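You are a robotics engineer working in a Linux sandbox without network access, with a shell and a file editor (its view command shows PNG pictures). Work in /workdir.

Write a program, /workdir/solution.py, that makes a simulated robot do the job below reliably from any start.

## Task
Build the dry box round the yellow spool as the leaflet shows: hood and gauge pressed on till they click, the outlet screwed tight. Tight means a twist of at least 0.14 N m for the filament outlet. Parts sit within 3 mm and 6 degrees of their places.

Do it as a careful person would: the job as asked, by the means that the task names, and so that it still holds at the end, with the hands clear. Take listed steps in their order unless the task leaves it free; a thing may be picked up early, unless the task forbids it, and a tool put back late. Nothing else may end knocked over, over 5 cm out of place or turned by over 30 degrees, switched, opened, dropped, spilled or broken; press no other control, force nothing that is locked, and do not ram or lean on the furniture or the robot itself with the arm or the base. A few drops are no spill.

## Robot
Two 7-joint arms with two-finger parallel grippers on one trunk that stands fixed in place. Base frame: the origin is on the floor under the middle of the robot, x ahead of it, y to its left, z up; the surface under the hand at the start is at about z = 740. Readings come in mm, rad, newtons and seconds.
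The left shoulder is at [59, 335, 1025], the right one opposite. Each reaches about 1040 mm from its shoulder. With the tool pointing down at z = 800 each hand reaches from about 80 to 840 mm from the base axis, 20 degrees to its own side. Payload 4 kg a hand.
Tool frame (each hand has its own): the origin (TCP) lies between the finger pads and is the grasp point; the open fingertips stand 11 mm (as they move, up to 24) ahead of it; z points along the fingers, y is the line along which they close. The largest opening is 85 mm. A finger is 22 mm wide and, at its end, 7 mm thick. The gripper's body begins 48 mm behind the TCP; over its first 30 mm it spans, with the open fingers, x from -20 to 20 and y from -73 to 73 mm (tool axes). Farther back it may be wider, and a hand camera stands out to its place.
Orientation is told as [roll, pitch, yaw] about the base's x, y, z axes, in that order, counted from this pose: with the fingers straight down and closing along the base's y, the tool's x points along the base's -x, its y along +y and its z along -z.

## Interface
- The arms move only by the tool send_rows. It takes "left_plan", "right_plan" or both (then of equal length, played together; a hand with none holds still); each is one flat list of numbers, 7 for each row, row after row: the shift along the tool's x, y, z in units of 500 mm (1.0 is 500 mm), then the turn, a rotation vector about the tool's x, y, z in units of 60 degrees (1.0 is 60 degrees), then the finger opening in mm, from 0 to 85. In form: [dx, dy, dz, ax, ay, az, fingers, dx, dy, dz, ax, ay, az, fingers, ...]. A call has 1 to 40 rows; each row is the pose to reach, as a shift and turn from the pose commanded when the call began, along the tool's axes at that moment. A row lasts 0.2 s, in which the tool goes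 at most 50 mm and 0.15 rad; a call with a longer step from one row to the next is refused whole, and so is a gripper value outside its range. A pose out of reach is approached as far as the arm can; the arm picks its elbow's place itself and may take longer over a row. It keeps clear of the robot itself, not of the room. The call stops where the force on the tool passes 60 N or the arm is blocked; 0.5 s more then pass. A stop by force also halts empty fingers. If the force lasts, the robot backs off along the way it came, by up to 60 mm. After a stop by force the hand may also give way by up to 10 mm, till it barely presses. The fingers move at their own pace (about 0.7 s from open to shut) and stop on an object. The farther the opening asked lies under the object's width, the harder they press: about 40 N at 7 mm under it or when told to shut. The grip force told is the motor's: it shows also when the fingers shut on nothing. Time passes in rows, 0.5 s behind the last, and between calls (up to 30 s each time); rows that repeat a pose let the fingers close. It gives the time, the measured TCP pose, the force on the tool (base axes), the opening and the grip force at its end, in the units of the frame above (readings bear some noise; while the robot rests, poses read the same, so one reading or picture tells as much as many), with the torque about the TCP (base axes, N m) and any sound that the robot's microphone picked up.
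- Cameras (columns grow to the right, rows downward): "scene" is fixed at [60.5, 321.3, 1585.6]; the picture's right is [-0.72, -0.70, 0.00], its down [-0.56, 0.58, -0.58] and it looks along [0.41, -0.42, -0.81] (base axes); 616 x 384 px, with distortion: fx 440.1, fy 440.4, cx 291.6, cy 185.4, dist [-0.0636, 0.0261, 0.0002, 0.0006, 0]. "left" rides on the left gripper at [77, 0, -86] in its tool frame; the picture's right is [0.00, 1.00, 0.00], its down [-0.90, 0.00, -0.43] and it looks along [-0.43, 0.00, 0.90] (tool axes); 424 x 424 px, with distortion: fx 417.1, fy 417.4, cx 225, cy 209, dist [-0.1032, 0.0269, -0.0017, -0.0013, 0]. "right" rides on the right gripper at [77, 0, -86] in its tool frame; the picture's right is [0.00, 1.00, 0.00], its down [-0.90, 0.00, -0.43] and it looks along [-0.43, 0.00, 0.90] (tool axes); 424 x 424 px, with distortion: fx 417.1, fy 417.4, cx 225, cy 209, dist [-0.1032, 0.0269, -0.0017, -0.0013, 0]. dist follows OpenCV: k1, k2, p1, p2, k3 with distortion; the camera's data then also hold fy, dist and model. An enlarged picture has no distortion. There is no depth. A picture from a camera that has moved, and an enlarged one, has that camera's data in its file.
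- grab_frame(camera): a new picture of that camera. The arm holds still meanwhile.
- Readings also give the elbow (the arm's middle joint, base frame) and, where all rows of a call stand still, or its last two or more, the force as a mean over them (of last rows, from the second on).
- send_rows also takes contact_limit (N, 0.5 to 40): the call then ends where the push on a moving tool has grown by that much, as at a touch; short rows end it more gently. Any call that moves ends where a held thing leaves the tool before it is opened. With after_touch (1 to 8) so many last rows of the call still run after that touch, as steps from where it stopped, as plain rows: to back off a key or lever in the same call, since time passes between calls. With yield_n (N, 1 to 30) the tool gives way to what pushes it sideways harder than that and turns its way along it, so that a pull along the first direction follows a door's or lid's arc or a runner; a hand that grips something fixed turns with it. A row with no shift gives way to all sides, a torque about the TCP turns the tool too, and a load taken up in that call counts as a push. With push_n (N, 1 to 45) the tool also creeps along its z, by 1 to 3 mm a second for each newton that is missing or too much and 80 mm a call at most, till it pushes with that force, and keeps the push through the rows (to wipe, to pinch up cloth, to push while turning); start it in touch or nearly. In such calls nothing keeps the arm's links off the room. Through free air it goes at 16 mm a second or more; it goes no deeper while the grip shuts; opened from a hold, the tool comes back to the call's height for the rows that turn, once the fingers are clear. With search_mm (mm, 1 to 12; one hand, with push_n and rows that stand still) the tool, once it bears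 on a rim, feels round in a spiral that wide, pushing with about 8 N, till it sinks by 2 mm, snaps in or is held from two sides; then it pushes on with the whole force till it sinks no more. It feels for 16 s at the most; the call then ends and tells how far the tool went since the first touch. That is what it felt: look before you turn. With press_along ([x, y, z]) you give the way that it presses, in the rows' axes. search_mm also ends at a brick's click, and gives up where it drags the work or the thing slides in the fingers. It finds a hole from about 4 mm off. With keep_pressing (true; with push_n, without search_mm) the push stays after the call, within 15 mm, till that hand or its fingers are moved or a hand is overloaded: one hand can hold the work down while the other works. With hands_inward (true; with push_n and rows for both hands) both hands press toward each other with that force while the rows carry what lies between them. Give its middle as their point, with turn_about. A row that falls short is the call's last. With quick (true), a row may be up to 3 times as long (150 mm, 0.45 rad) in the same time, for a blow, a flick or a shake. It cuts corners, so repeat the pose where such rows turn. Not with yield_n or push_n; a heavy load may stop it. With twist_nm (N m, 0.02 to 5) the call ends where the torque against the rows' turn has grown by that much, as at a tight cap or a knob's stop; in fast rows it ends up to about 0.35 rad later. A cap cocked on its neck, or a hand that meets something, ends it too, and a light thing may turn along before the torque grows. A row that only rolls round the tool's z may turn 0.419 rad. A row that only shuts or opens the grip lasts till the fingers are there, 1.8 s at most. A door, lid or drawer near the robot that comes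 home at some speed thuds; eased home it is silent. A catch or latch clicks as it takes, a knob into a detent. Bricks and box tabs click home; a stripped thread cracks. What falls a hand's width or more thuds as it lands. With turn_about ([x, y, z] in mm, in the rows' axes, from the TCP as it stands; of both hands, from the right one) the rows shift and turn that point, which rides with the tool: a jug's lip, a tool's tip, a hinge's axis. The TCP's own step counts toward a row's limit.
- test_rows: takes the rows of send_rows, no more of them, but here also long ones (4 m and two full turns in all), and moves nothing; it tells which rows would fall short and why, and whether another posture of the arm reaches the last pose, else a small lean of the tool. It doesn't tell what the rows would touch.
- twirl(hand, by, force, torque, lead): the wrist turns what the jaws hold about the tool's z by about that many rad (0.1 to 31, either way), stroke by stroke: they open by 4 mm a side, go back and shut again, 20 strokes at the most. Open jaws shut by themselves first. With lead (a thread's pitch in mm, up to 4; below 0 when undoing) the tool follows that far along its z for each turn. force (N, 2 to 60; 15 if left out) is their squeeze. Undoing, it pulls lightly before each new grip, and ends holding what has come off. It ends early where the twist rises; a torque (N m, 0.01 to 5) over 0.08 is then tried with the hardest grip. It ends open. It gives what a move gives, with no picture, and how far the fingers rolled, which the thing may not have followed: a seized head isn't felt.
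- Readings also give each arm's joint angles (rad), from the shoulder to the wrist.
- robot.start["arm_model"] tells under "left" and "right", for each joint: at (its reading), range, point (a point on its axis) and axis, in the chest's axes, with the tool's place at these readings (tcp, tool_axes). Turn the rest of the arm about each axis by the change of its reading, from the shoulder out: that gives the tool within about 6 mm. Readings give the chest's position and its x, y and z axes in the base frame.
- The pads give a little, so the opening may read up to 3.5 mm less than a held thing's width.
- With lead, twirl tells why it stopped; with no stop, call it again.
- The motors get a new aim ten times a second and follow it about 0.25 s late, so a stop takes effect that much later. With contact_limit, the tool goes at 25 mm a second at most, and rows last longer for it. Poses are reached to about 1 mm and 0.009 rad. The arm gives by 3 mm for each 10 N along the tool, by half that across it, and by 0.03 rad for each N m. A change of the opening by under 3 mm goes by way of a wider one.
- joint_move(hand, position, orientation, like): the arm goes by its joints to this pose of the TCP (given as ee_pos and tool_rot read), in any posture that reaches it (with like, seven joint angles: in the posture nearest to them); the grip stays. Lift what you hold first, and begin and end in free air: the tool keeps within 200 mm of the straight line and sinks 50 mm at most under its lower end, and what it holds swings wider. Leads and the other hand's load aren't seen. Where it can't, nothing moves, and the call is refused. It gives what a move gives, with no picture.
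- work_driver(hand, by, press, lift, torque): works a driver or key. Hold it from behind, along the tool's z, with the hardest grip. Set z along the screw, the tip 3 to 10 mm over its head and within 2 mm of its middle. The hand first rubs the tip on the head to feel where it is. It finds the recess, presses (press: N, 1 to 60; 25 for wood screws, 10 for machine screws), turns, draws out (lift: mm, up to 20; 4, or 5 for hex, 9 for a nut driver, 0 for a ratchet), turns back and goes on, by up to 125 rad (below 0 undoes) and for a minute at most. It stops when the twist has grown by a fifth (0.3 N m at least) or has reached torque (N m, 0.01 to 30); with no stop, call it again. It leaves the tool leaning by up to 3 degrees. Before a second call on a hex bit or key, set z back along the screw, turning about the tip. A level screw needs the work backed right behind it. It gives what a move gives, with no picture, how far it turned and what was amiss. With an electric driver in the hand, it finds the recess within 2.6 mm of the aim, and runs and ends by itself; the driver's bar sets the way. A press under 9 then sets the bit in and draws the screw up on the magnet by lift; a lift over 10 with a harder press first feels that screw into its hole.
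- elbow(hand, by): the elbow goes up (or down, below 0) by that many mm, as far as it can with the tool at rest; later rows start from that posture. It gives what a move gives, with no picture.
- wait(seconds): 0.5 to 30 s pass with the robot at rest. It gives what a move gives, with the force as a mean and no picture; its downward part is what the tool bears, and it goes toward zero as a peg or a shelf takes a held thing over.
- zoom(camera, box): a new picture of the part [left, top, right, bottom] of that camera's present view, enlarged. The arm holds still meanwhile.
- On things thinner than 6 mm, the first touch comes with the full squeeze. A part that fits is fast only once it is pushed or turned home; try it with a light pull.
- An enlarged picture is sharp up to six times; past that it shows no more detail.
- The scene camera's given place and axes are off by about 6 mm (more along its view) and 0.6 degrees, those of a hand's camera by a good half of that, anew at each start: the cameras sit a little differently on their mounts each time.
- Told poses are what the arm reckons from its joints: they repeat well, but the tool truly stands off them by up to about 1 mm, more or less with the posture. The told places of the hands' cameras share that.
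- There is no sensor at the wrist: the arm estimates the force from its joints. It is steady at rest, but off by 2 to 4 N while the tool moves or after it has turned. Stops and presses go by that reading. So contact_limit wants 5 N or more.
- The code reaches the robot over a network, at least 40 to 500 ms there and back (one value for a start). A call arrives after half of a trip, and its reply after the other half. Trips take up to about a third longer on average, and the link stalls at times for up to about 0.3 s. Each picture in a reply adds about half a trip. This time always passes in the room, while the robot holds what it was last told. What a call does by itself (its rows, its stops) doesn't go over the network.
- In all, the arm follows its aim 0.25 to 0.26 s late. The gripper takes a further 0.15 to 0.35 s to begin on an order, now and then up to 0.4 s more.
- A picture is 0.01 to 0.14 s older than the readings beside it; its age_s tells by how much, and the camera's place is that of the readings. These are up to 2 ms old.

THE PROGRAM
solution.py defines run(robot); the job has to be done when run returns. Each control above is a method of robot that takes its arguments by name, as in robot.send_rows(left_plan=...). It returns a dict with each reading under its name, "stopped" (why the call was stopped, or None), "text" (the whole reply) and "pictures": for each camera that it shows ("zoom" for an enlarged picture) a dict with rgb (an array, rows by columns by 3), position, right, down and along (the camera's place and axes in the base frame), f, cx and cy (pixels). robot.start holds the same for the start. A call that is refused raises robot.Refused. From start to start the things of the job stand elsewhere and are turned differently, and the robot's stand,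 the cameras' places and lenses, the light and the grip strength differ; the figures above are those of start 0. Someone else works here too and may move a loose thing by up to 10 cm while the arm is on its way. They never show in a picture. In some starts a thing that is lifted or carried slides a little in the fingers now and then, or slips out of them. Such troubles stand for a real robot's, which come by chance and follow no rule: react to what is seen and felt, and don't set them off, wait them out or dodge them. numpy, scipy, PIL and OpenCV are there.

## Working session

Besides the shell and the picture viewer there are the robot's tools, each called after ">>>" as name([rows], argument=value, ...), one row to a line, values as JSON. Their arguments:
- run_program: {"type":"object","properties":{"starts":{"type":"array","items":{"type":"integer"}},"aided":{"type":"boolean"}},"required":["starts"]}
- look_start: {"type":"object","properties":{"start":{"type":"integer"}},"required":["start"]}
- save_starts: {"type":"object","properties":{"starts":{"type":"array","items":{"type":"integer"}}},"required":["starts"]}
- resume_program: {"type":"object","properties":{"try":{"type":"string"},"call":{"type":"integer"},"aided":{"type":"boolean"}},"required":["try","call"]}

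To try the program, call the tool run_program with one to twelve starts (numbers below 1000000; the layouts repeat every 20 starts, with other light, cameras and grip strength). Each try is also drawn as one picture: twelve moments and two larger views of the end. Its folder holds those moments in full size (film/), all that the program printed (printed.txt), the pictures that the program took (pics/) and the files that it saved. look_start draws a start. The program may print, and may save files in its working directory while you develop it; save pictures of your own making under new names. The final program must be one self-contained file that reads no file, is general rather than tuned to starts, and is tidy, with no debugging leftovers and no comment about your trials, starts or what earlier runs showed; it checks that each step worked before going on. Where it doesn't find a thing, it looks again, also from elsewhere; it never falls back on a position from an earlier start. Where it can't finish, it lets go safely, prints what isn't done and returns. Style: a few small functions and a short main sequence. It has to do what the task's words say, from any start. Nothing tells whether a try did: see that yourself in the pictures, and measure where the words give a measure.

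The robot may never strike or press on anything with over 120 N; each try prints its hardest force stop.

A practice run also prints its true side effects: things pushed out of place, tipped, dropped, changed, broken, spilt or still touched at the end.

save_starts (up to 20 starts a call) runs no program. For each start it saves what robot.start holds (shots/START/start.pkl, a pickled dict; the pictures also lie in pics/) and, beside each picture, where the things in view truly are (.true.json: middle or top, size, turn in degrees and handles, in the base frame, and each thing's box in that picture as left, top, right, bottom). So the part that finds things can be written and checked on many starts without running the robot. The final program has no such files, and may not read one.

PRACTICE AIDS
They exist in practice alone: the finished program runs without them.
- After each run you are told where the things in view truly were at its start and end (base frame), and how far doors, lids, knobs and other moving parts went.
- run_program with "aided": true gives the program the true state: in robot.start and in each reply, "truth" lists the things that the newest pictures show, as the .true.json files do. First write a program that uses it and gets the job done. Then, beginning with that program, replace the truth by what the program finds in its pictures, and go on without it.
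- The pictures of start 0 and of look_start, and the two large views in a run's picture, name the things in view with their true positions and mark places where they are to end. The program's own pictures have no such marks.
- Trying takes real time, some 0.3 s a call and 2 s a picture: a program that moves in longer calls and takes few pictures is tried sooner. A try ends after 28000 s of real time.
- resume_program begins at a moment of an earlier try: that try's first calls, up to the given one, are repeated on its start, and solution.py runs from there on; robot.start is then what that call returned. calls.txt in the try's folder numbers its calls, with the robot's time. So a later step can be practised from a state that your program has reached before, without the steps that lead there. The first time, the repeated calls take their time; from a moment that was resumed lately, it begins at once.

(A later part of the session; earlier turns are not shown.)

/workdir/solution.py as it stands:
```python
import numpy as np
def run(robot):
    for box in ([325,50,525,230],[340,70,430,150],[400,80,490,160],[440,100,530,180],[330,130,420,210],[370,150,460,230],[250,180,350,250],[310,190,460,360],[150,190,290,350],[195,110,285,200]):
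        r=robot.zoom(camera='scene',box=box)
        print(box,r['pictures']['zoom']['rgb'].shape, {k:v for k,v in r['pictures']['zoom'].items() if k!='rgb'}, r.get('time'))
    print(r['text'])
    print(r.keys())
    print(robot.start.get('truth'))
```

>>> run_program(starts=[4], aided=true)

```text
start 4: the program ran to its end; ended at 2 s after 10 calls; force stops 0; side effects: none; picture: runs/002_start4/film.png
truly, at the start (base frame, mm): dry box base middle [551.0, 27.0, 760.0], turned 165.0 degrees; spool roller middle [342.0, 73.0, 753.0], turned -122.0 degrees; spool roller middle [320.0, 165.0, 753.0], turned -93.0 degrees; desiccant pod middle [377.0, -250.0, 749.0], turned 117.0 degrees; small filament spool middle [486.0, 197.0, 817.0], turned -11.0 degrees; dry box hood middle [539.0, -293.0, 840.0], turned -48.0 degrees; humidity gauge middle [308.0, -108.0, 749.0], turned 142.0 degrees; filament outlet middle [421.0, -102.0, 754.0], turned -47.0 degrees; spool chock middle [486.0, 197.0, 753.0], turned -11.0 degrees; outlet stand middle [325.0, -30.0, 747.0], turned -90.0 degrees; dry box leaflet middle [808.0, -9.0, 873.0], turned -94.0 degrees; red motor lead middle [449.0, -450.0, 743.0]
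truly, at the end (base frame, mm): dry box base middle [551.0, 27.0, 760.0], turned 165.0 degrees; spool roller middle [342.0, 73.0, 753.0], turned -122.0 degrees; spool roller middle [320.0, 165.0, 753.0], turned -93.0 degrees; desiccant pod middle [377.0, -250.0, 749.0], turned 117.0 degrees; small filament spool middle [486.0, 197.0, 817.0], turned -11.0 degrees; dry box hood middle [539.0, -293.0, 840.0], turned -48.0 degrees; humidity gauge middle [308.0, -108.0, 749.0], turned 142.0 degrees; filament outlet middle [421.0, -102.0, 754.0], turned -47.0 degrees; spool chock middle [486.0, 197.0, 753.0], turned -11.0 degrees; outlet stand middle [325.0, -30.0, 747.0], turned -90.0 degrees; dry box leaflet middle [808.0, -9.0, 873.0], turned -94.0 degrees; red motor lead middle [449.0, -450.0, 743.0]
 'age_s': 0.102} None
[150, 190, 290, 350] (385, 616, 3) {'position': array([ 166.1, -770.9, 1346.5]), 'right': array([ 0.9083, -0.4183,  0.    ]), 'down': array([-0.2169, -0.4709, -0.8551]), 'along': array([ 0.3577,  0.7767, -0.5185]), 'f': 1197.9, 'cx': 480.3, 'cy': -11.1, 'age_s': 0.115} None
[195, 110, 285, 200] (385, 616, 3) {'position': array([ 166.1, -770.9, 1346.5]), 'right': array([ 0.9083, -0.4183,  0.    ]), 'down': array([-0.2169, -0.4709, -0.8551]), 'along': array([ 0.3577,  0.7767, -0.5185]), 'f': 2145.4, 'cx': 528.8, 'cy': 322.6, 'age_s': 0.095} None
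4.26 times; it has an f, cx and cy of its own
dict_keys(['stopped', 'text', '4.26 times; it has an f, cx and cy of its own', 'truth', 'pictures'])
[{'name': 'dry box base', 'centre': [551.0, 27.0, 760.0], 'size': [168.0, 84.0, 40.0], 'yaw': 165.0, 'tilt': 0, 'foot_top_z': [740.0, 780.0]}, {'name': 'spool roller', 'centre': [342.0, 73.0, 753.0], 'size': [26.0, 26.0, 64.0], 'yaw': -122.0, 'tilt': 90, 'foot_top_z': [737.0, 768.0]}, {'name': 'spool roller', 'centre': [320.0, 165.0, 753.0], 'size': [26.0, 26.0, 64.0], 'yaw': -93.0, 'tilt': 90, 'foot_top_z': [737.0, 768.0]}, {'name': 'desiccant pod', 'centre': [377.0, -250.0, 749.0], 'size': [44.0, 44.0, 18.0], 'yaw': 117.0, 'tilt': 0, 'foot_top_z': [740.0, 758.0]}, {'name': 'small filament spool', 'centre': [486.0, 197.0, 817.0], 'size': [140.0, 140.0, 44.0], 'yaw': -11.0, 'tilt': 90, 'foot_top_z': [747.0, 887.0]}, {'name': 'dry box hood', 'centre': [539.0, -293.0, 840.0], 'size': [161.0, 77.0, 200.0], 'yaw': -48.0, 'tilt': 0, 'foot_top_z': [740.0, 940.0]}, {'name': 'humidity gauge', 'centre': [308.0, -108.0, 749.0], 'size': [45.0, 45.0, 19.0], 'yaw': 142.0, 'tilt': 0, 'foot_top_z': [740.0, 759.0]}, {'name': 'filament outlet', 'centre': [421.0, -102.0, 754.0], 'size': [26.0, 26.0, 28.0], 'yaw': -47.0, 'tilt': 0, 'foot_top_z': [740.0, 768.0]}, {'name': 'spool chock', 'centre': [486.0, 197.0, 753.0], 'size': [112.0, 64.0, 26.0], 'yaw': -11.0, 'tilt': 0, 'foot_top_z': [740.0, 766.0]}, {'name': 'outlet stand', 'centre': [325.0, -30.0, 747.0], 'size': [36.0, 36.0, 14.0], 'yaw': -90.0, 'tilt': 0, 'foot_top_z': [740.0, 754.0]}, {'name': 'dry box leaflet', 'centre': [808.0, -9.0, 873.0], 'size': [420.0, 193.0, 265.0], 'yaw': -94.0, 'tilt': 0, 'foot_top_z': [740.0, 1005.0]}, {'name': 'red motor lead', 'centre': [449.0, -450.0, 743.0],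 'corners': [[351.0, -424.0, 746.0], [351.0, -476.0, 746.0], [526.0, -475.0, 742.0], [526.0, -433.0, 742.0]], 'top_z': 747.0}]
```

```bash
cd /workdir; ls -R runs/002_start4; cat runs/002_start4/calls.txt; cat > mont.py <<'E'
import sys
from PIL import Image, ImageDraw
out=sys.argv[1]; n=int(sys.argv[2]); fs=sys.argv[3:]
ims=[Image.open(f).convert('RGB') for f in fs]
w=max(i.width for i in ims); h=max(i.height for i in ims)
W=Image.new('RGB',(w*n,h*((len(ims)+n-1)//n)))
for k,i in enumerate(ims):
    ImageDraw.Draw(i).text((3,3),fs[k].split('/')[-1],fill=(255,0,255))
    W.paste(i,(w*(k%n),h*(k//n)))
W.save(out)
E
python3 mont.py /tmp/m.png 3 runs/002_start4/pics/*zoom*.png
```

```text
runs/002_start4:
calls.txt
film
film.png
pics
printed.txt
solution.py

runs/002_start4/film:
00_0s.png
01_0s.png
02_0s.png
03_0s.png
04_0s.png
05_0s.png
06_2s.png
07_2s.png
08_2s.png
09_2s.png
10_2s.png
11_2s.png

runs/002_start4/pics:
000_left.json
000_left.png
000_right.json
000_right.png
000_scene.json
000_scene.png
001_zoom.json
001_zoom.png
002_zoom.json
002_zoom.png
003_zoom.json
003_zoom.png
004_zoom.json
004_zoom.png
005_zoom.json
005_zoom.png
006_zoom.json
006_zoom.png
007_zoom.json
007_zoom.png
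008_zoom.json
008_zoom.png
009_zoom.json
009_zoom.png
010_zoom.json
010_zoom.png
1 0.1 s zoom
2 0.3 s zoom
3 0.5 s zoom
4 0.6 s zoom
5 0.8 s zoom
6 1.0 s zoom
7 1.2 s zoom
8 1.4 s zoom
9 1.5 s zoom
10 1.7 s zoom
```

View /tmp/m.png

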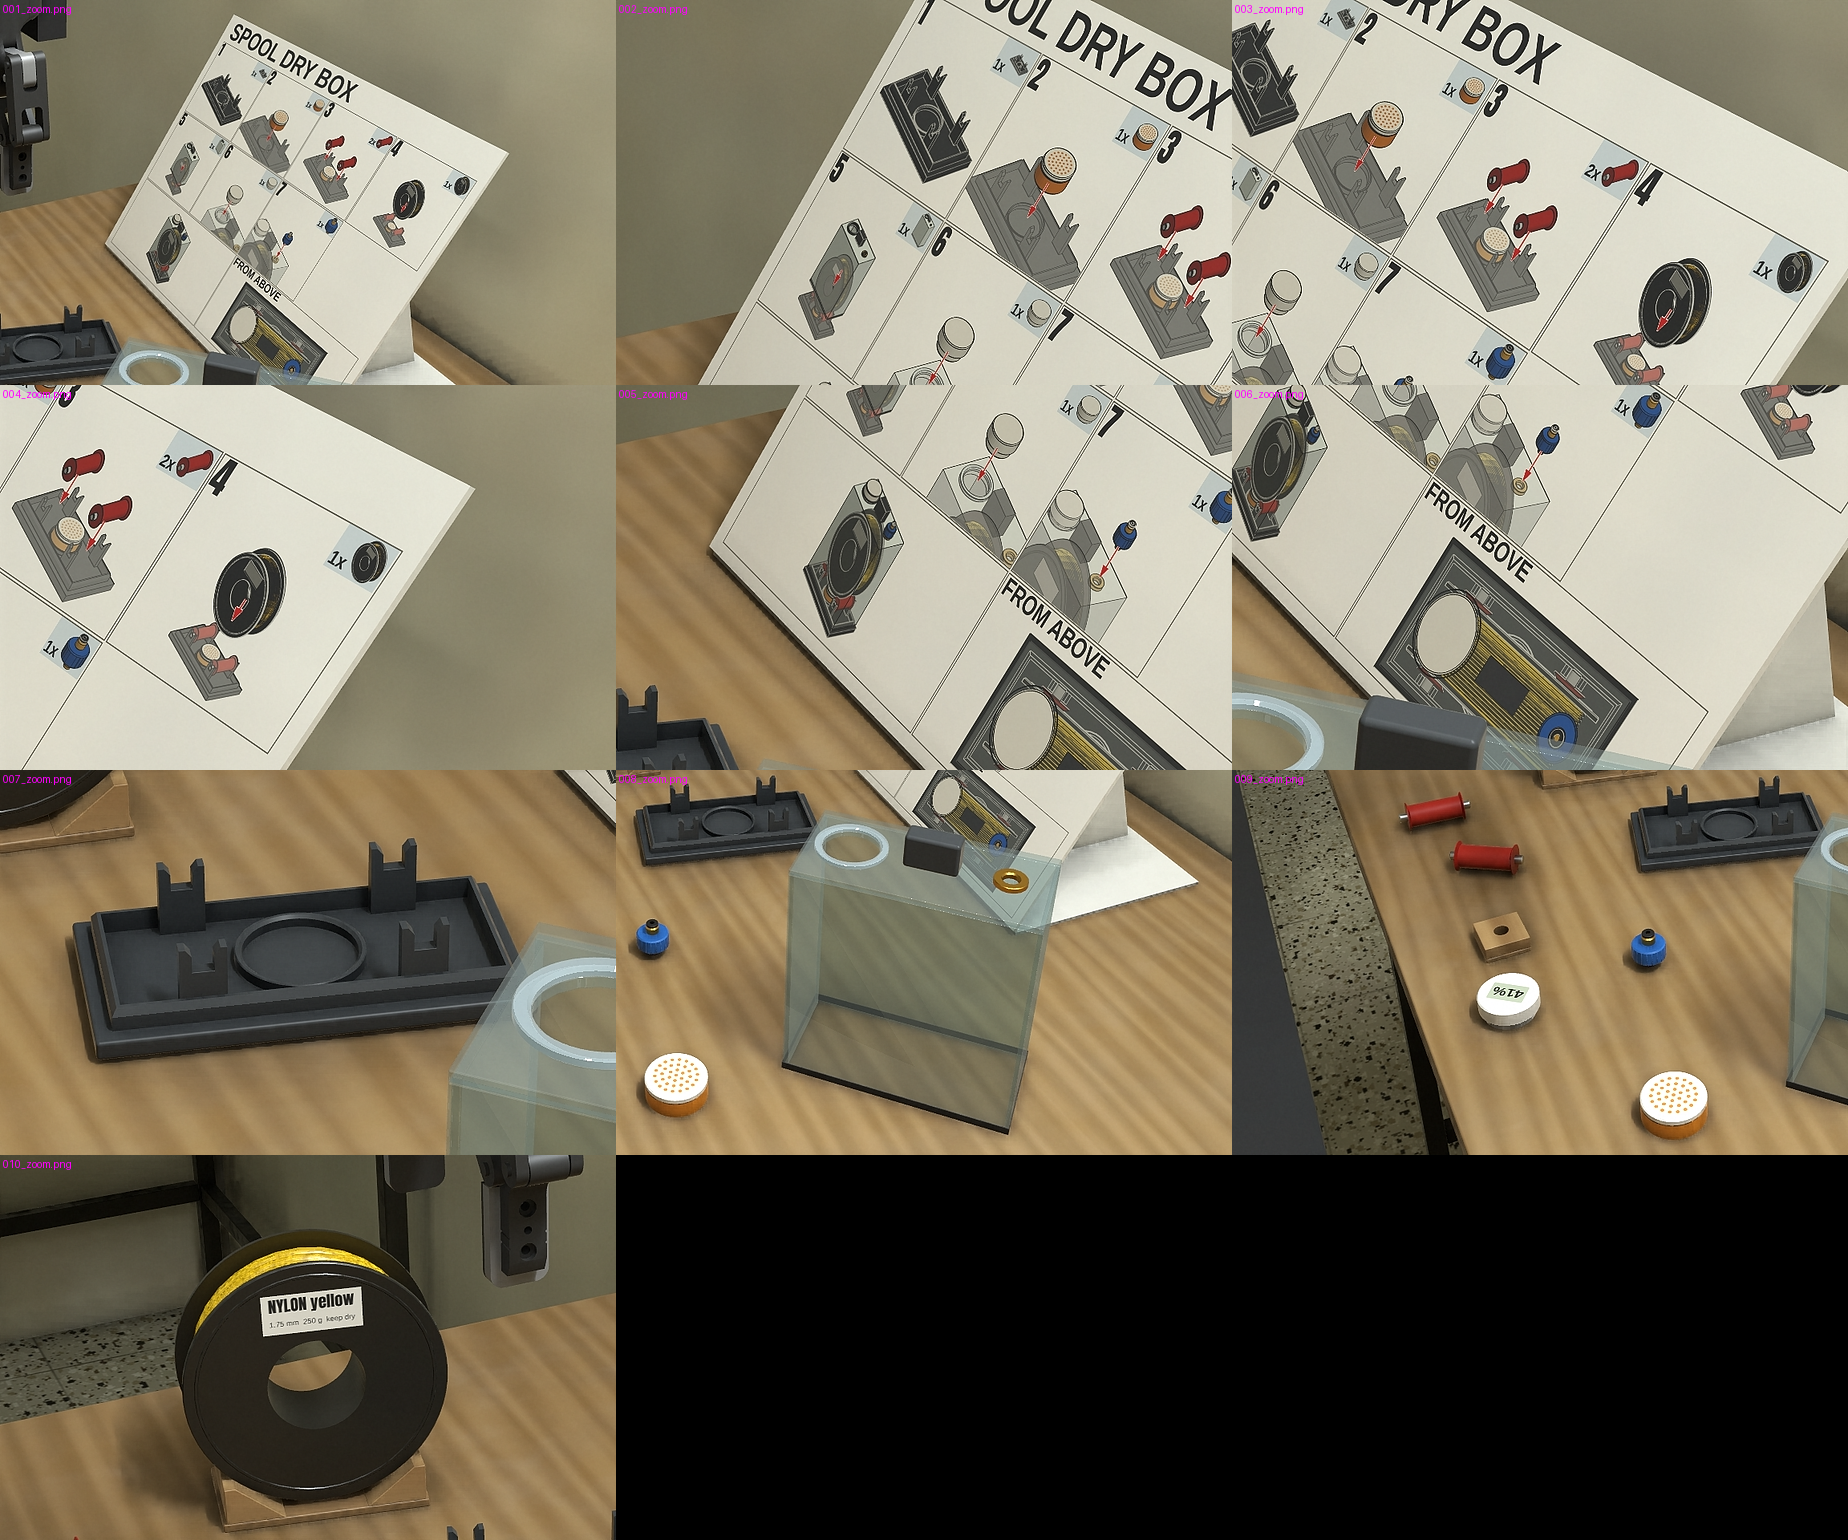

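View /workdir/runs/002_start4/film.png

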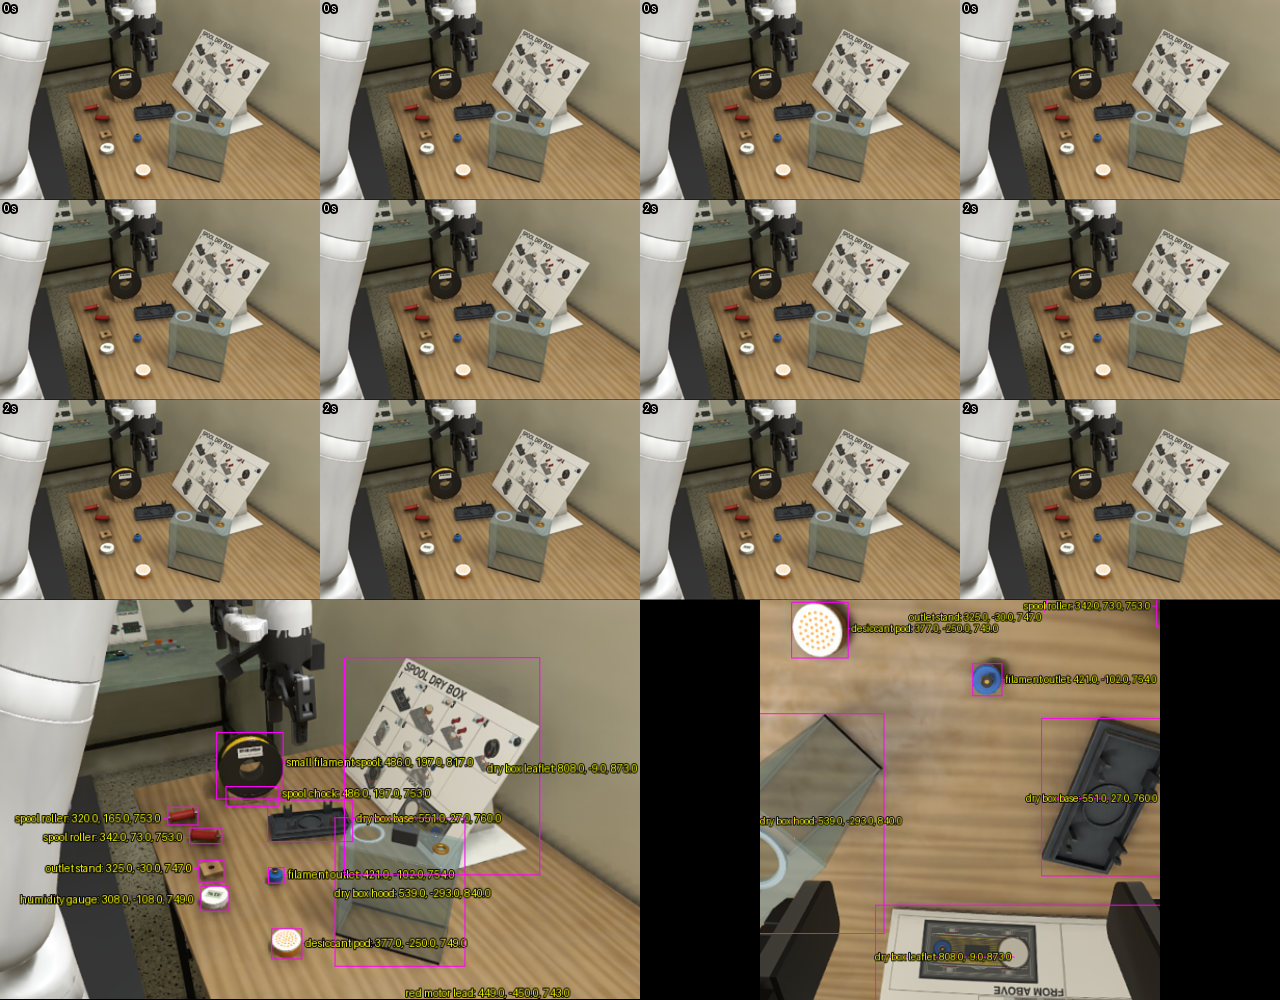

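```bash
cd /workdir; python3 -c "
from PIL import Image
W=Image.new('RGB',(616*3,384*4))
for i in range(10):
    W.paste(Image.open(f'shots/{10+i}/pics/000_scene.png'),(616*(i%3),384*(i//3)))
W.save(f'/tmp/m1.png')
"
```

```text
(no output)
```

View /tmp/m1.png

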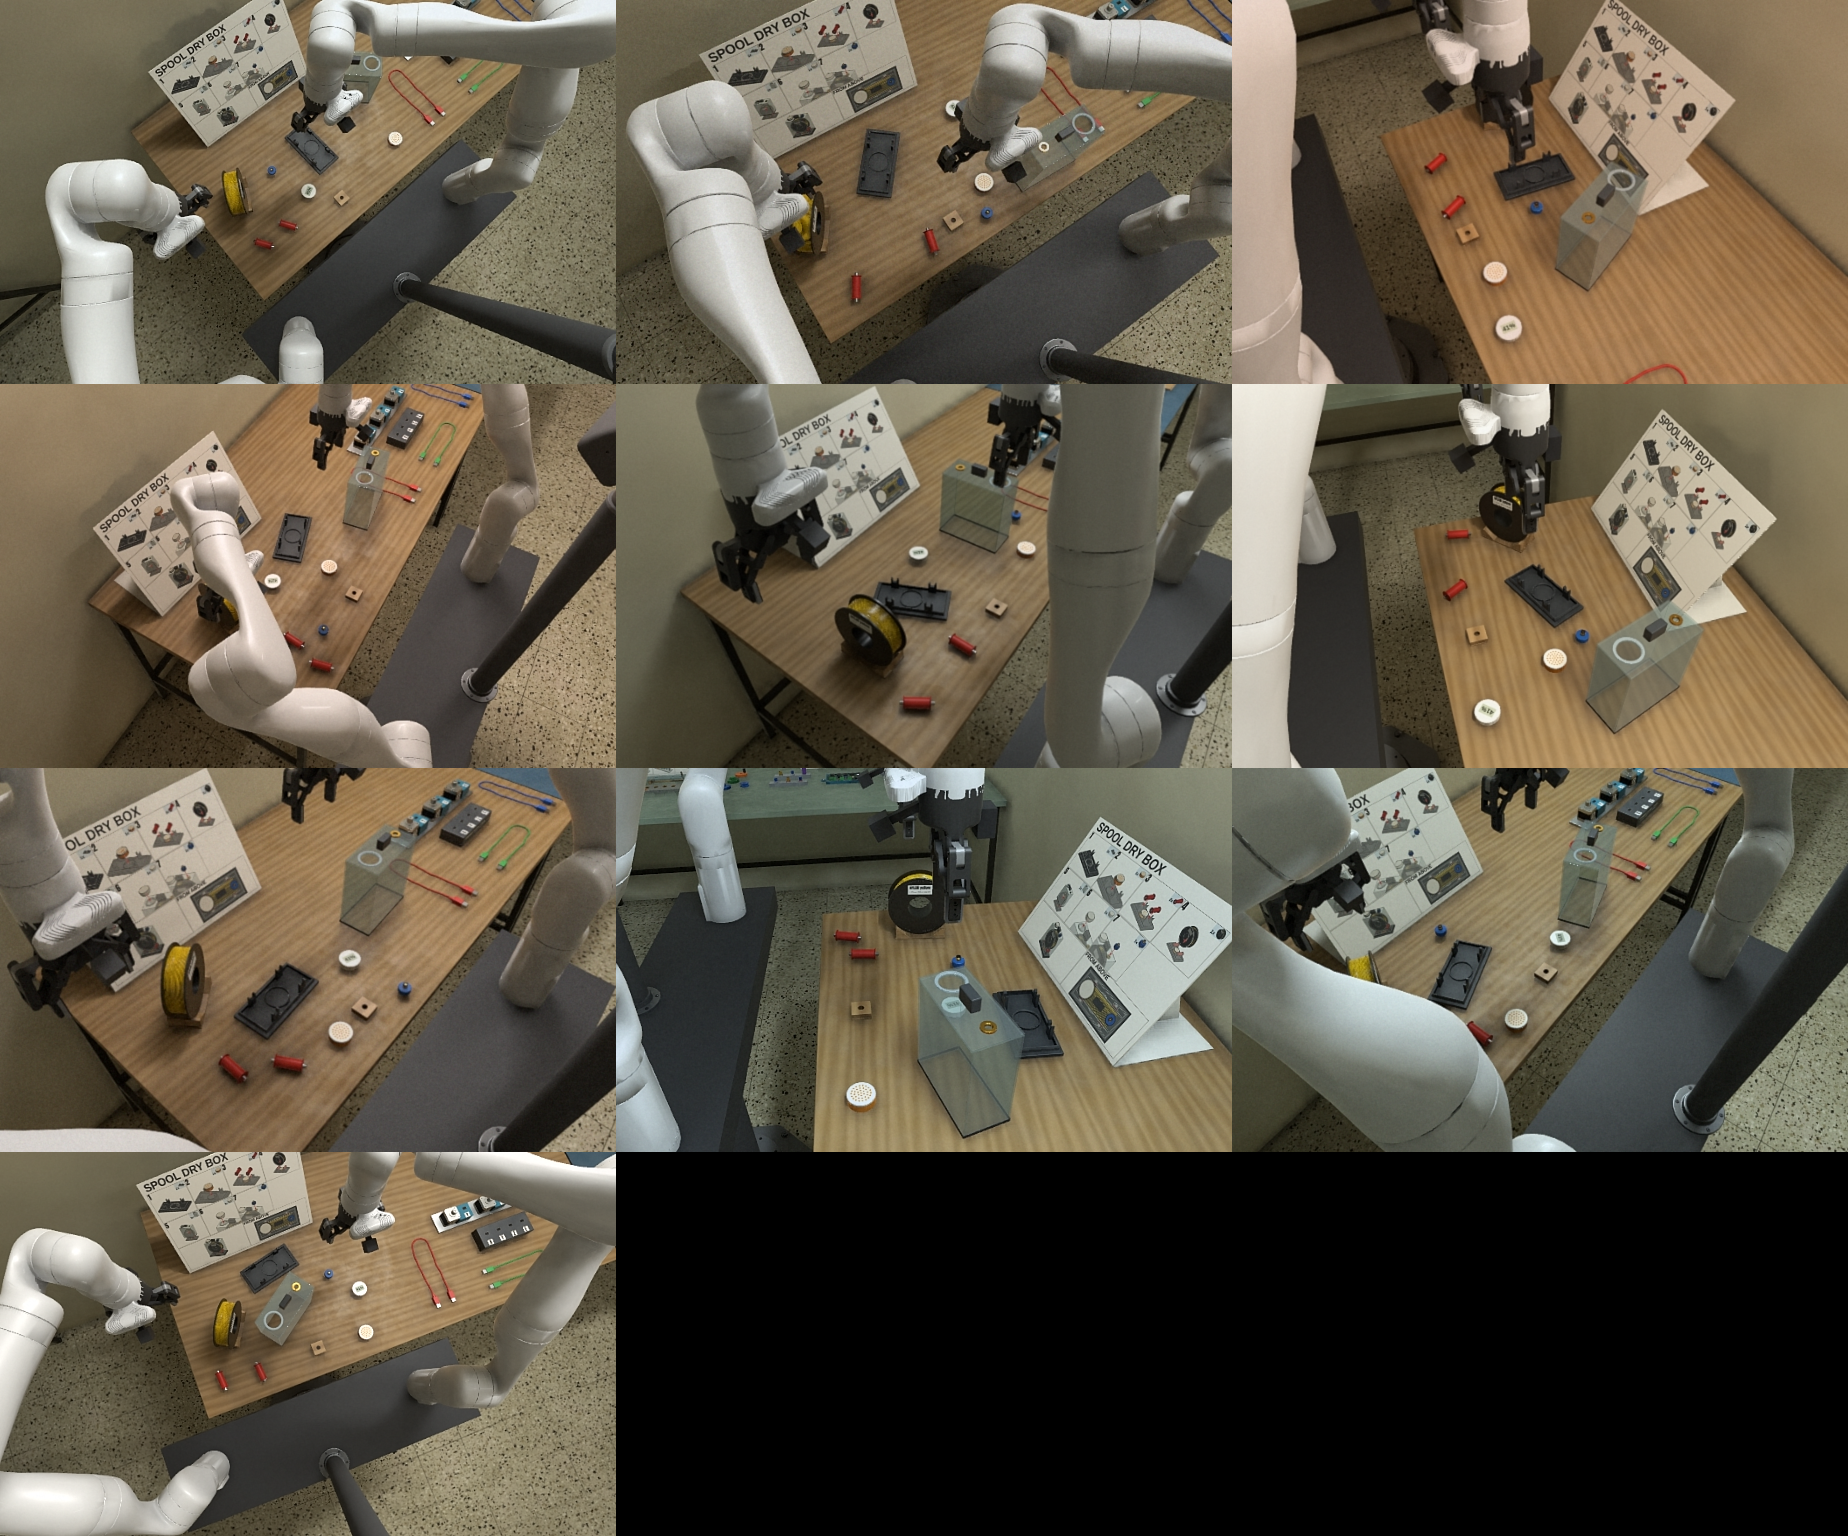

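```bash
mkdir -p /workdir/dev; cd /workdir; cat > dev/lib0.py <<'E'
import numpy as np, time, pickle
from scipy.spatial.transform import Rotation as Rot
DOWN=np.diag([-1.,1,-1])
def tool(yaw,pitch=0,roll=0): return Rot.from_euler('xyz',[roll,pitch,yaw]).as_matrix()@DOWN
class R:
    def __init__(s,robot):
        s.r=robot; s.st=dict(robot.start); s.grip={h:(85. if s.st[h+'_gripper_force']<3 else 0.) for h in('left','right')}; s.log=[]
    def call(s,name,**k):
        t=time.time()
        o=getattr(s.r,name)(**k); s.st.update(o); s.last=o
        s.log.append((name,{a:b for a,b in k.items() if 'plan' not in a},{a:b for a,b in o.items()}))
        return o
    def pose(s,h):
        r=s.st[h+'_tool_rot']; return np.array(s.st[h+'_ee_pos']),tool(r[2],r[1],r[0])
    def rows(s,h,p,Rm,grip=None,step=40,n=None,turn=None):
        p0,R0=s.pose(h)
        d=R0.T@(np.array(p,float)-p0); rv=Rot.from_matrix(R0.T@Rm).as_rotvec()
        if turn is not None and abs(-rv[2]-turn)>np.pi: rv=rv*(1-2*np.pi/np.linalg.norm(rv))
        n=n or max(1,int(np.ceil(max(np.linalg.norm(d)/step,np.linalg.norm(rv)/.14))))
        if grip is not None: s.grip[h]=grip
        return [float(x) for i in range(1,n+1) for x in [*(d*i/n/500),*(rv*i/n/(np.pi/3)),s.grip[h]]]
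    def go(s,h,p,Rm,grip=None,step=40,hold=0,turn=None,n=None,**k):
        rows=s.rows(h,p,Rm,grip,step,n,turn); rows+=rows[-7:]*hold
        o=s.call('send_rows',**{h+'_plan':rows},**k); s.show(h,p); return o
    def show(s,h,p=None):
        o=s.st
        print(len(s.log),h,'t',o['time'],'p',o[h+'_ee_pos'],'err',None if p is None else np.round(np.array(o[h+'_ee_pos'])-p,1),'rot',o[h+'_tool_rot'],'F',o[h+'_contact_force'],'T',o[h+'_wrist_torque'],'w',o[h+'_gripper_width'],o[h+'_gripper_force'],'q7',o[h+'_joint angles'][6],'stop',o['stopped'],list(s.last.get('pictures',{})),[l for l in s.last['text'].split('\n') if not l.startswith(('time','left_','right_','chest'))])
    def zoom(s,cam,pt,mm):
        c=s.call('grab_frame',camera=cam)['pictures'][cam] if False else None
        p,Rm=s.pose(cam); C=p+Rm@[77,0,-86]; A=np.array([[0,1,0],[-.9026,0,-.4304],[-.4304,0,.9026]])@Rm.T
        q=A@(np.array(pt)-C); u=q[:2]/q[2]; u=u*(1-.1*(u@u))*417+[218,210]; r=max(mm/q[2]*417,36)
        r=min(r,211); u=np.clip(u,r,423-r)
        return s.call('zoom',camera=cam,box=[int(u[0]-r),int(u[1]-r),int(u[0]+r),int(u[1]+r)])['pictures']['zoom']
    def thing(s,name,k=0):
        return [t for t in s.truth if t['name']==name][k]
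    def save(s,fn='log.pkl'): pickle.dump(s.log,open(fn,'wb'))
E
cat > dev/e1.py <<'E'
def run(robot):
    r=R(robot); r.truth=robot.start['truth']
    t0=time.time()
    r.go('left',[350,200,1200],tool(0))
    print(r.last['text']); print(time.time()-t0)
    r.go('right',[350,-200,1200],tool(0))
    r.call('grab_frame',camera='left'); print(r.last['text'])
    r.call('grab_frame',camera='right')
    r.go('right',[350,-400,1150],tool(0))
    b=np.array(r.thing('dry box base')['centre'])
    r.go('left',[b[0]-20,b[1],1000],tool(0))
    r.go('left',[b[0]-20,b[1],900],tool(0))
    r.zoom('left',b,100)
    r.zoom('left',b+[40,0,0],50)
    r.zoom('left',b-[40,0,0],50)
    r.go('left',[b[0],b[1]-20,1000],tool(np.pi/2))
    r.go('left',[b[0],b[1]-20,920],tool(np.pi/2))
    r.zoom('left',b,100)
    r.zoom('left',b+[40,0,0],50)
    r.zoom('left',b-[40,0,0],50)
    r.go('left',[b[0],b[1]-20,1000],tool(0))
    for name in ['spool roller','filament outlet','humidity gauge']:
        c=np.array(r.thing(name)['centre'])
        r.go('left',[c[0],c[1],1000],tool(0))
        r.go('left',[c[0],c[1],830],tool(0))
        r.zoom('left',c,40)
        r.go('left',[c[0],c[1],1000],tool(0))
    rows=r.rows('left',[700,-300,800],tool(-1),n=3)
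    print(r.call('test_rows',left_plan=rows))
    rows=r.rows('left',[400,100,800],tool(-2.5),n=3)
    print(r.call('test_rows',left_plan=rows))
    rows=r.rows('left',[400,100,800],tool(1.5),n=3)
    print(r.call('test_rows',left_plan=rows))
    print(time.time()-t0)
    r.save()
E
cat dev/lib0.py dev/e1.py > solution.py
```

```text
(no output)
```

>>> run_program(starts=[4], aided=true)

```text
start 4: the program ran to its end; ended at 38 s after 31 calls; force stops 0; side effects: none; picture: runs/003_start4/film.png
truly, at the start (base frame, mm): dry box base middle [551.0, 27.0, 760.0], turned 165.0 degrees; spool roller middle [342.0, 73.0, 753.0], turned -122.0 degrees; spool roller middle [320.0, 165.0, 753.0], turned -93.0 degrees; desiccant pod middle [377.0, -250.0, 749.0], turned 117.0 degrees; small filament spool middle [486.0, 197.0, 817.0], turned -11.0 degrees; dry box hood middle [539.0, -293.0, 840.0], turned -48.0 degrees; humidity gauge middle [308.0, -108.0, 749.0], turned 142.0 degrees; filament outlet middle [421.0, -102.0, 754.0], turned -47.0 degrees; spool chock middle [486.0, 197.0, 753.0], turned -11.0 degrees; outlet stand middle [325.0, -30.0, 747.0], turned -90.0 degrees; dry box leaflet middle [808.0, -9.0, 873.0], turned -94.0 degrees; red motor lead middle [449.0, -450.0, 743.0]
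truly, at the end (base frame, mm): dry box base middle [551.0, 27.0, 760.0], turned 165.0 degrees; spool roller middle [342.0, 73.0, 753.0], turned -122.0 degrees; spool roller middle [320.0, 165.0, 753.0], turned -93.0 degrees; desiccant pod middle [377.0, -250.0, 749.0], turned 117.0 degrees; small filament spool middle [486.0, 197.0, 817.0], turned -11.0 degrees; dry box hood middle [539.0, -293.0, 840.0], turned -48.0 degrees; humidity gauge middle [308.0, -108.0, 749.0], turned 142.0 degrees; filament outlet middle [421.0, -102.0, 754.0], turned -47.0 degrees; outlet stand middle [325.0, -30.0, 747.0], turned -90.0 degrees; spool chock middle [486.0, 197.0, 753.0], turned -11.0 degrees; red plug middle [325.0, -424.0, 746.0], turned 90.0 degrees; red plug middle [325.0, -476.0, 746.0], turned 90.0 degrees; red motor lead middle [449.0, -450.0, 743.0]
ug', 'centre': [325.0, -424.0, 746.0], 'size': [15.0, 13.0, 37.0], 'yaw': 90.0, 'tilt': 90, 'foot_top_z': [740.0, 753.0]}, {'name': 'red plug', 'centre': [325.0, -476.0, 746.0], 'size': [15.0, 13.0, 37.0], 'yaw': 90.0, 'tilt': 90, 'foot_top_z': [740.0, 753.0]}, {'name': 'red motor lead', 'centre': [449.0, -450.0, 743.0], 'corners': [[351.0, -424.0, 746.0], [351.0, -476.0, 746.0], [526.0, -475.0, 742.0], [526.0, -433.0, 742.0]], 'top_z': 747.0}], 'pictures': {}}
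{'stopped': None, 'text': 'every row is in reach', 'every row is in reach': '', 'truth': [{'name': 'dry box base', 'centre': [551.0, 27.0, 760.0], 'size': [168.0, 84.0, 40.0], 'yaw': 165.0, 'tilt': 0, 'foot_top_z': [740.0, 780.0]}, {'name': 'spool roller', 'centre': [342.0, 73.0, 753.0], 'size': [26.0, 26.0, 64.0], 'yaw': -122.0, 'tilt': 90, 'foot_top_z': [737.0, 768.0]}, {'name': 'spool roller', 'centre': [320.0, 165.0, 753.0], 'size': [26.0, 26.0, 64.0], 'yaw': -93.0, 'tilt': 90, 'foot_top_z': [737.0, 768.0]}, {'name': 'desiccant pod', 'centre': [377.0, -250.0, 749.0], 'size': [44.0, 44.0, 18.0], 'yaw': 117.0, 'tilt': 0, 'foot_top_z': [740.0, 758.0]}, {'name': 'small filament spool', 'centre': [486.0, 197.0, 817.0], 'size': [140.0, 140.0, 44.0], 'yaw': -11.0, 'tilt': 90, 'foot_top_z': [747.0, 887.0]}, {'name': 'dry box hood', 'centre': [539.0, -293.0, 840.0], 'size': [161.0, 77.0, 200.0], 'yaw': -48.0, 'tilt': 0, 'foot_top_z': [740.0, 940.0]}, {'name': 'humidity gauge', 'centre': [308.0, -108.0, 749.0], 'size': [45.0, 45.0, 19.0], 'yaw': 142.0, 'tilt': 0, 'foot_top_z': [740.0, 759.0]}, {'name': 'filament outlet', 'centre': [421.0, -102.0, 754.0], 'size': [26.0, 26.0, 28.0], 'yaw': -47.0, 'tilt': 0, 'foot_top_z': [740.0, 768.0]}, {'name': 'outlet stand', 'centre': [325.0, -30.0, 747.0], 'size': [36.0, 36.0, 14.0], 'yaw': -90.0, 'tilt': 0, 'foot_top_z': [740.0, 754.0]}, {'name': 'spool chock', 'centre': [486.0, 197.0, 753.0], 'size': [112.0, 64.0, 26.0], 'yaw': -11.0, 'tilt': 0, 'foot_top_z': [740.0, 766.0]}, {'name': 'red plug', 'centre': [325.0, -424.0, 746.0], 'size': [15.0, 13.0, 37.0], 'yaw': 90.0, 'tilt': 90, 'foot_top_z': [740.0, 753.0]}, {'name': 'red plug', 'centre': [325.0, -476.0, 746.0], 'size': [15.0, 13.0, 37.0], 'yaw': 90.0, 'tilt': 90, 'foot_top_z': [740.0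, 753.0]}, {'name': 'red motor lead', 'centre': [449.0, -450.0, 743.0], 'corners': [[351.0, -424.0, 746.0], [351.0, -476.0, 746.0], [526.0, -475.0, 742.0], [526.0, -433.0, 742.0]], 'top_z': 747.0}], 'pictures': {}}
46.0543532371521
```

```bash
cd /workdir; d=$(ls -d runs/* | tail -1); ls $d $d/pics; cat $d/printed.txt | cut -c1-900
```

```text
runs/003_start4:
calls.txt
film
film.png
log.pkl
pics
printed.txt
solution.py

runs/003_start4/pics:
000_left.json
000_left.png
000_right.json
000_right.png
000_scene.json
000_scene.png
003_left.json
003_left.png
004_right.json
004_right.png
010_zoom.json
010_zoom.png
011_zoom.json
011_zoom.png
012_zoom.json
012_zoom.png
016_zoom.json
016_zoom.png
017_zoom.json
017_zoom.png
018_zoom.json
018_zoom.png
023_zoom.json
023_zoom.png
028_zoom.json
028_zoom.png
032_zoom.json
032_zoom.png
1 left t 1.6 p [349.7, 200.4, 1199.8] err [-0.3  0.4 -0.2] rot [0.0, -0.005, 0.0] F [-3.0, 0.2, -0.8] T [-0.02, -0.41, 0.02] w 85.2 0.1 q7 2.087 stop None [] ["left joints allow a turn about the tool's z of: [1.047, -5.76]"]
time: 1.6
left_ee_pos: [349.7, 200.4, 1199.8]
left_tool_rot: [0.0, -0.005, 0.0]
left_contact_force: [-3.0, 0.2, -0.8]
left_wrist_torque: [-0.02, -0.41, 0.02]
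left_gripper_width: 85.2
left_gripper_force: 0.1
left_joint angles: [2.381, -0.501, 1.187, 1.374, 0.499, 1.925, 2.087]
left_elbow: [208.8, 459.0, 1397.1]
right_ee_pos: [445.8, -113.5, 1037.8]
right_tool_rot: [0.0, 0.0, 0.0]
right_contact_force: [1.0, -2.0, -0.9]
right_wrist_torque: [0.31, 0.19, -0.05]
right_gripper_width: 85.2
right_gripper_force: 0.0
right_joint angles: [0.089, 0.4, -0.623, 1.464, 0.236, 1.353, 2.416]
right_elbow: [220.0, -322.1, 1414.0]
left joints allow a turn about the tool's z of: [1.047, -5.76]
chest position: [0.1, 0.0, 1024.7]
chest axes: [[1.0, 0.0, 0.0], [0.0, 1.0, 0.0], [0.0, 0.0, 1.0]]
1.6017096042633057
2 right t 3.4 p [349.8, -200.3, 1200.5] err [-0.2 -0.3  0.5] rot [0.002, -0.003, 0.0] F [2.0, -2.0, 0.7] T [0.41, 0.07, 0.02] w 85.2 0.0 q7 2.698 stop None [] ["right joints allow a turn about the tool's z of: [5.76, -0.349]"]
taken
5 right t 7.3 p [349.9, -400.0, 1149.3] err [-0.1  0.  -0.7] rot [0.004, 0.002, 0.0] F [-0.2, -1.2, -0.3] T [0.49, -0.14, 0.09] w 85.2 0.1 q7 3.061 stop None [] ["right joints allow a turn about the tool's z of: [6.283, -0.698]"]
6 left t 14.4 p [527.8, 34.2, 1002.1] err [-3.2  7.2  2.1] rot [-0.051, -0.019, 0.003] F [-1.4, -0.4, -0.4] T [-0.03, -0.22, 0.02] w 85.2 0.1 q7 1.948 stop None [] ["left joints allow a turn about the tool's z of: [0.524, -6.283]"]
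7 left t 16.1 p [531.1, 32.1, 897.7] err [ 0.1  5.1 -2.3] rot [-0.022, 0.0, 0.002] F [-1.2, 0.0, 0.8] T [-0.08, -0.15, 0.12] w 85.2 0.1 q7 1.845 stop None [] ["left joints allow a turn about the tool's z of: [1.047, -6.283]"]
11 left t 20.1 p [546.6, 10.3, 992.1] err [-4.4  3.3 -7.9] rot [-0.073, 0.124, 1.509] F [2.5, -0.6, -0.3] T [0.28, 0.57, -0.29] w 85.2 0.0 q7 0.459 stop None [] ["left joints allow a turn about the tool's z of: [2.094, -4.363]"]
12 left t 21.7 p [544.4, 24.7, 929.5] err [-6.6 17.7  9.5] rot [-0.005, 0.068, 1.625] F [1.4, -0.3, -0.6] T [0.19, 0.46, -0.15] w 85.2 0.0 q7 0.309 stop None [] ["left joints allow a turn about the tool's z of: [2.269, -4.363]"]
16 left t 25.8 p [559.2, 11.1, 976.8] err [  8.2   4.1 -23.2] rot [-0.149, -0.005, 0.339] F [-0.2, 0.9, -1.0] T [-0.18, -0.04, -0.01] w 85.2 0.0 q7 1.662 stop stopped in row 12 (left hand): the arm was blocked; the commanded pose is now the measured one [] ['left hand out of reach, approached as far as the arm can: row 11 (row 11: joint 6 at its end (1 is at the shoulder); short by 5.0 mm and 0.07 rad)', "left joints allow a turn about the tool's z of: [0.0, 0.0]", 'stops so far: 1', 'stopped in row 12 (left hand): the arm was blocked; the commanded pose is now the measured one']
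17 left t 27.8 p [341.7, 73.1, 999.8] err [-0.3  0.1 -0.2] rot [0.0, -0.002, -0.005] F [-0.3, -0.4, -0.6] T [0.11, 0.03, -0.02] w 85.2 0.1 q7 1.499 stop None [] ["left joints allow a turn about the tool's z of: [1.745, -5.061]", 'stops so far: 1']
18 left t 29.7 p [341.4, 73.0, 829.3] err [-0.6  0.  -0.7] rot [0.004, 0.002, 0.005] F [-2.4, 0.3, -0.4] T [-0.04, -0.3, 0.04] w 85.2 0.0 q7 1.292 stop None [] ["left joints allow a turn about the tool's z of: [1.92, -4.363]", 'stops so far: 1']
20 left t 31.6 p [342.7, 73.7, 1000.7] err [0.7 0.7 0.7] rot [-0.003, 0.0, -0.002] F [-2.2, -0.1, -0.6] T [-0.16, -0.28, 0.01] w 85.2 0.2 q7 1.504 stop None [] ["left joints allow a turn about the tool's z of: [1.745, -5.061]", 'stops so far: 1']
21 left t 33.0 p [365.1, 26.4, 1001.0] err [-55.9 128.4   1. ] rot [-0.007, 0.0, 0.003] F [-1.0, 1.0, 0.6] T [-0.16, -0.15, -0.03] w 85.2 0.1 q7 1.665 stop None [] ['left hand out of reach, approached as far as the arm can: row 2 (row 2: joint 1 at its end (1 is at the shoulder); short by 25.0 mm and 0.0 rad)', "left joints allow a turn about the tool's z of: [1.396, -4.712]", 'stops so far: 1']
22 left t 33.8 p [365.6, 26.1, 1000.5] err [-55.4 128.1 170.5] rot [-0.009, 0.0, 0.003] F [-0.1, 1.3, 0.6] T [-0.22, 0.0, 0.01] w 85.2 0.0 q7 1.656 stop None [] ['left hand out of reach, approached as far as the arm can: row 1 (row 1: joint 1 at its end (1 is at the shoulder); short by 35.0 mm and 0.0 rad)', "left joints allow a turn about the tool's z of: [1.396, -4.712]", 'stops so far: 1']
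24 left t 34.8 p [367.2, 24.3, 1000.1] err [-5.380e+01  1.263e+02  1.000e-01] rot [-0.007, 0.0, 0.003] F [-0.6, 0.7, 0.2] T [-0.1, -0.04, 0.0] w 85.2 0.0 q7 1.656 stop None [] ['left hand out of reach, approached as far as the arm can: row 1 (row 1: joint 1 at its end (1 is at the shoulder); short by 33.0 mm and 0.0 rad)', "left joints allow a turn about the tool's z of: [1.396, -4.712]", 'stops so far: 1']
25 left t 35.6 p [367.5, 22.9, 1001.3] err [ 59.5 130.9   1.3] rot [-0.01, -0.007, 0.012] F [-1.5, 0.4, 0.2] T [-0.07, -0.14, 0.01] w 85.2 0.0 q7 1.646 stop None [] ['left hand out of reach, approached as far as the arm can: row 1 (row 1: joint 1 at its end (1 is at the shoulder); short by 35.0 mm and 0.0 rad)', "left joints allow a turn about the tool's z of: [1.396, -4.712]", 'stops so far: 1']
26 left t 36.5 p [368.4, 22.6, 1000.3] err [ 60.4 130.6 170.3] rot [-0.019, -0.003, 0.013] F [-0.5, 0.3, 0.7] T [-0.07, -0.06, 0.02] w 85.2 0.2 q7 1.649 stop None [] ['left hand out of reach, approached as far as the arm can: row 1 (row 1: joint 1 at its end (1 is at the shoulder); short by 36.0 mm and 0.0 rad)', "left joints allow a turn about the tool's z of: [1.396, -4.712]", 'stops so far: 1']
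28 left t 37.5 p [369.1, 21.1, 1001.3] err [ 61.1 129.1   1.3] rot [-0.023, -0.012, 0.012] F [0.4, -0.4, 1.2] T [0.02, 0.07, 0.03] w 85.2 0.1 q7 1.646 stop None [] ['left hand out of reach, approached as far as the arm can: row 1 (row 1: joint 1 at its end (1 is at the shoulder); short by 35.0 mm and 0.017 rad)', "left joints allow a turn about the tool's z of: [1.396, -4.712]", 'stops so far: 1']
{'stopped': None, 'text': 'left hand would fall short: row 1, 2, 3 (row 1: joint 1 at its end (1 is at the shoulder); short by 166.0 mm and 0.332 rad; no clear posture reaches the last pose from here)', 'left hand would fall short': 'row 1, 2, 3 (row 1: joint 1 at its end (1 is at the shoulder); short by 166.0 mm and 0.332 rad; no clear posture reaches the last pose from here)', 'truth': [{'name': 'dry box base', 'centre': [551.0, 27.0, 760.0], 'size': [168.0, 84.0, 40.0], 'yaw': 165.0, 'tilt': 0, 'foot_top_z': [740.0, 780.0]}, {'name': 'spool roller', 'centre': [342.0, 73.0, 753.0], 'size': [26.0, 26.0, 64.0], 'yaw': -122.0, 'tilt': 90, 'foot_top_z': [737.0, 768.0]}, {'name': 'spool roller', 'centre': [320.0, 165.0, 753.0], 'size': [26.0, 26.0, 64.0], 'yaw': -93.0, 'tilt': 90, 'foot_top_z': [737.0, 768.0]}, {'name': 'desiccant pod', 'centre': [377.0, -250.0, 749.0], 'size': [44.0, 44.0,
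{'stopped': None, 'text': 'left hand would fall short: row 3 (row 3: joint 1, 7 at its end (1 is at the shoulder); short by 60.0 mm and 0.698 rad; another posture of the arm reaches the last pose)', 'left hand would fall short': 'row 3 (row 3: joint 1, 7 at its end (1 is at the shoulder); short by 60.0 mm and 0.698 rad; another posture of the arm reaches the last pose)', 'truth': [{'name': 'dry box base', 'centre': [551.0, 27.0, 760.0], 'size': [168.0, 84.0, 40.0], 'yaw': 165.0, 'tilt': 0, 'foot_top_z': [740.0, 780.0]}, {'name': 'spool roller', 'centre': [342.0, 73.0, 753.0], 'size': [26.0, 26.0, 64.0], 'yaw': -122.0, 'tilt': 90, 'foot_top_z': [737.0, 768.0]}, {'name': 'spool roller', 'centre': [320.0, 165.0, 753.0], 'size': [26.0, 26.0, 64.0], 'yaw': -93.0, 'tilt': 90, 'foot_top_z': [737.0, 768.0]}, {'name': 'desiccant pod', 'centre': [377.0, -250.0, 749.0], 'size': [44.0, 44.0, 18.0], 
{'stopped': None, 'text': 'every row is in reach', 'every row is in reach': '', 'truth': [{'name': 'dry box base', 'centre': [551.0, 27.0, 760.0], 'size': [168.0, 84.0, 40.0], 'yaw': 165.0, 'tilt': 0, 'foot_top_z': [740.0, 780.0]}, {'name': 'spool roller', 'centre': [342.0, 73.0, 753.0], 'size': [26.0, 26.0, 64.0], 'yaw': -122.0, 'tilt': 90, 'foot_top_z': [737.0, 768.0]}, {'name': 'spool roller', 'centre': [320.0, 165.0, 753.0], 'size': [26.0, 26.0, 64.0], 'yaw': -93.0, 'tilt': 90, 'foot_top_z': [737.0, 768.0]}, {'name': 'desiccant pod', 'centre': [377.0, -250.0, 749.0], 'size': [44.0, 44.0, 18.0], 'yaw': 117.0, 'tilt': 0, 'foot_top_z': [740.0, 758.0]}, {'name': 'small filament spool', 'centre': [486.0, 197.0, 817.0], 'size': [140.0, 140.0, 44.0], 'yaw': -11.0, 'tilt': 90, 'foot_top_z': [747.0, 887.0]}, {'name': 'dry box hood', 'centre': [539.0, -293.0, 840.0], 'size': [161.0, 77.0, 200.
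46.0543532371521
```

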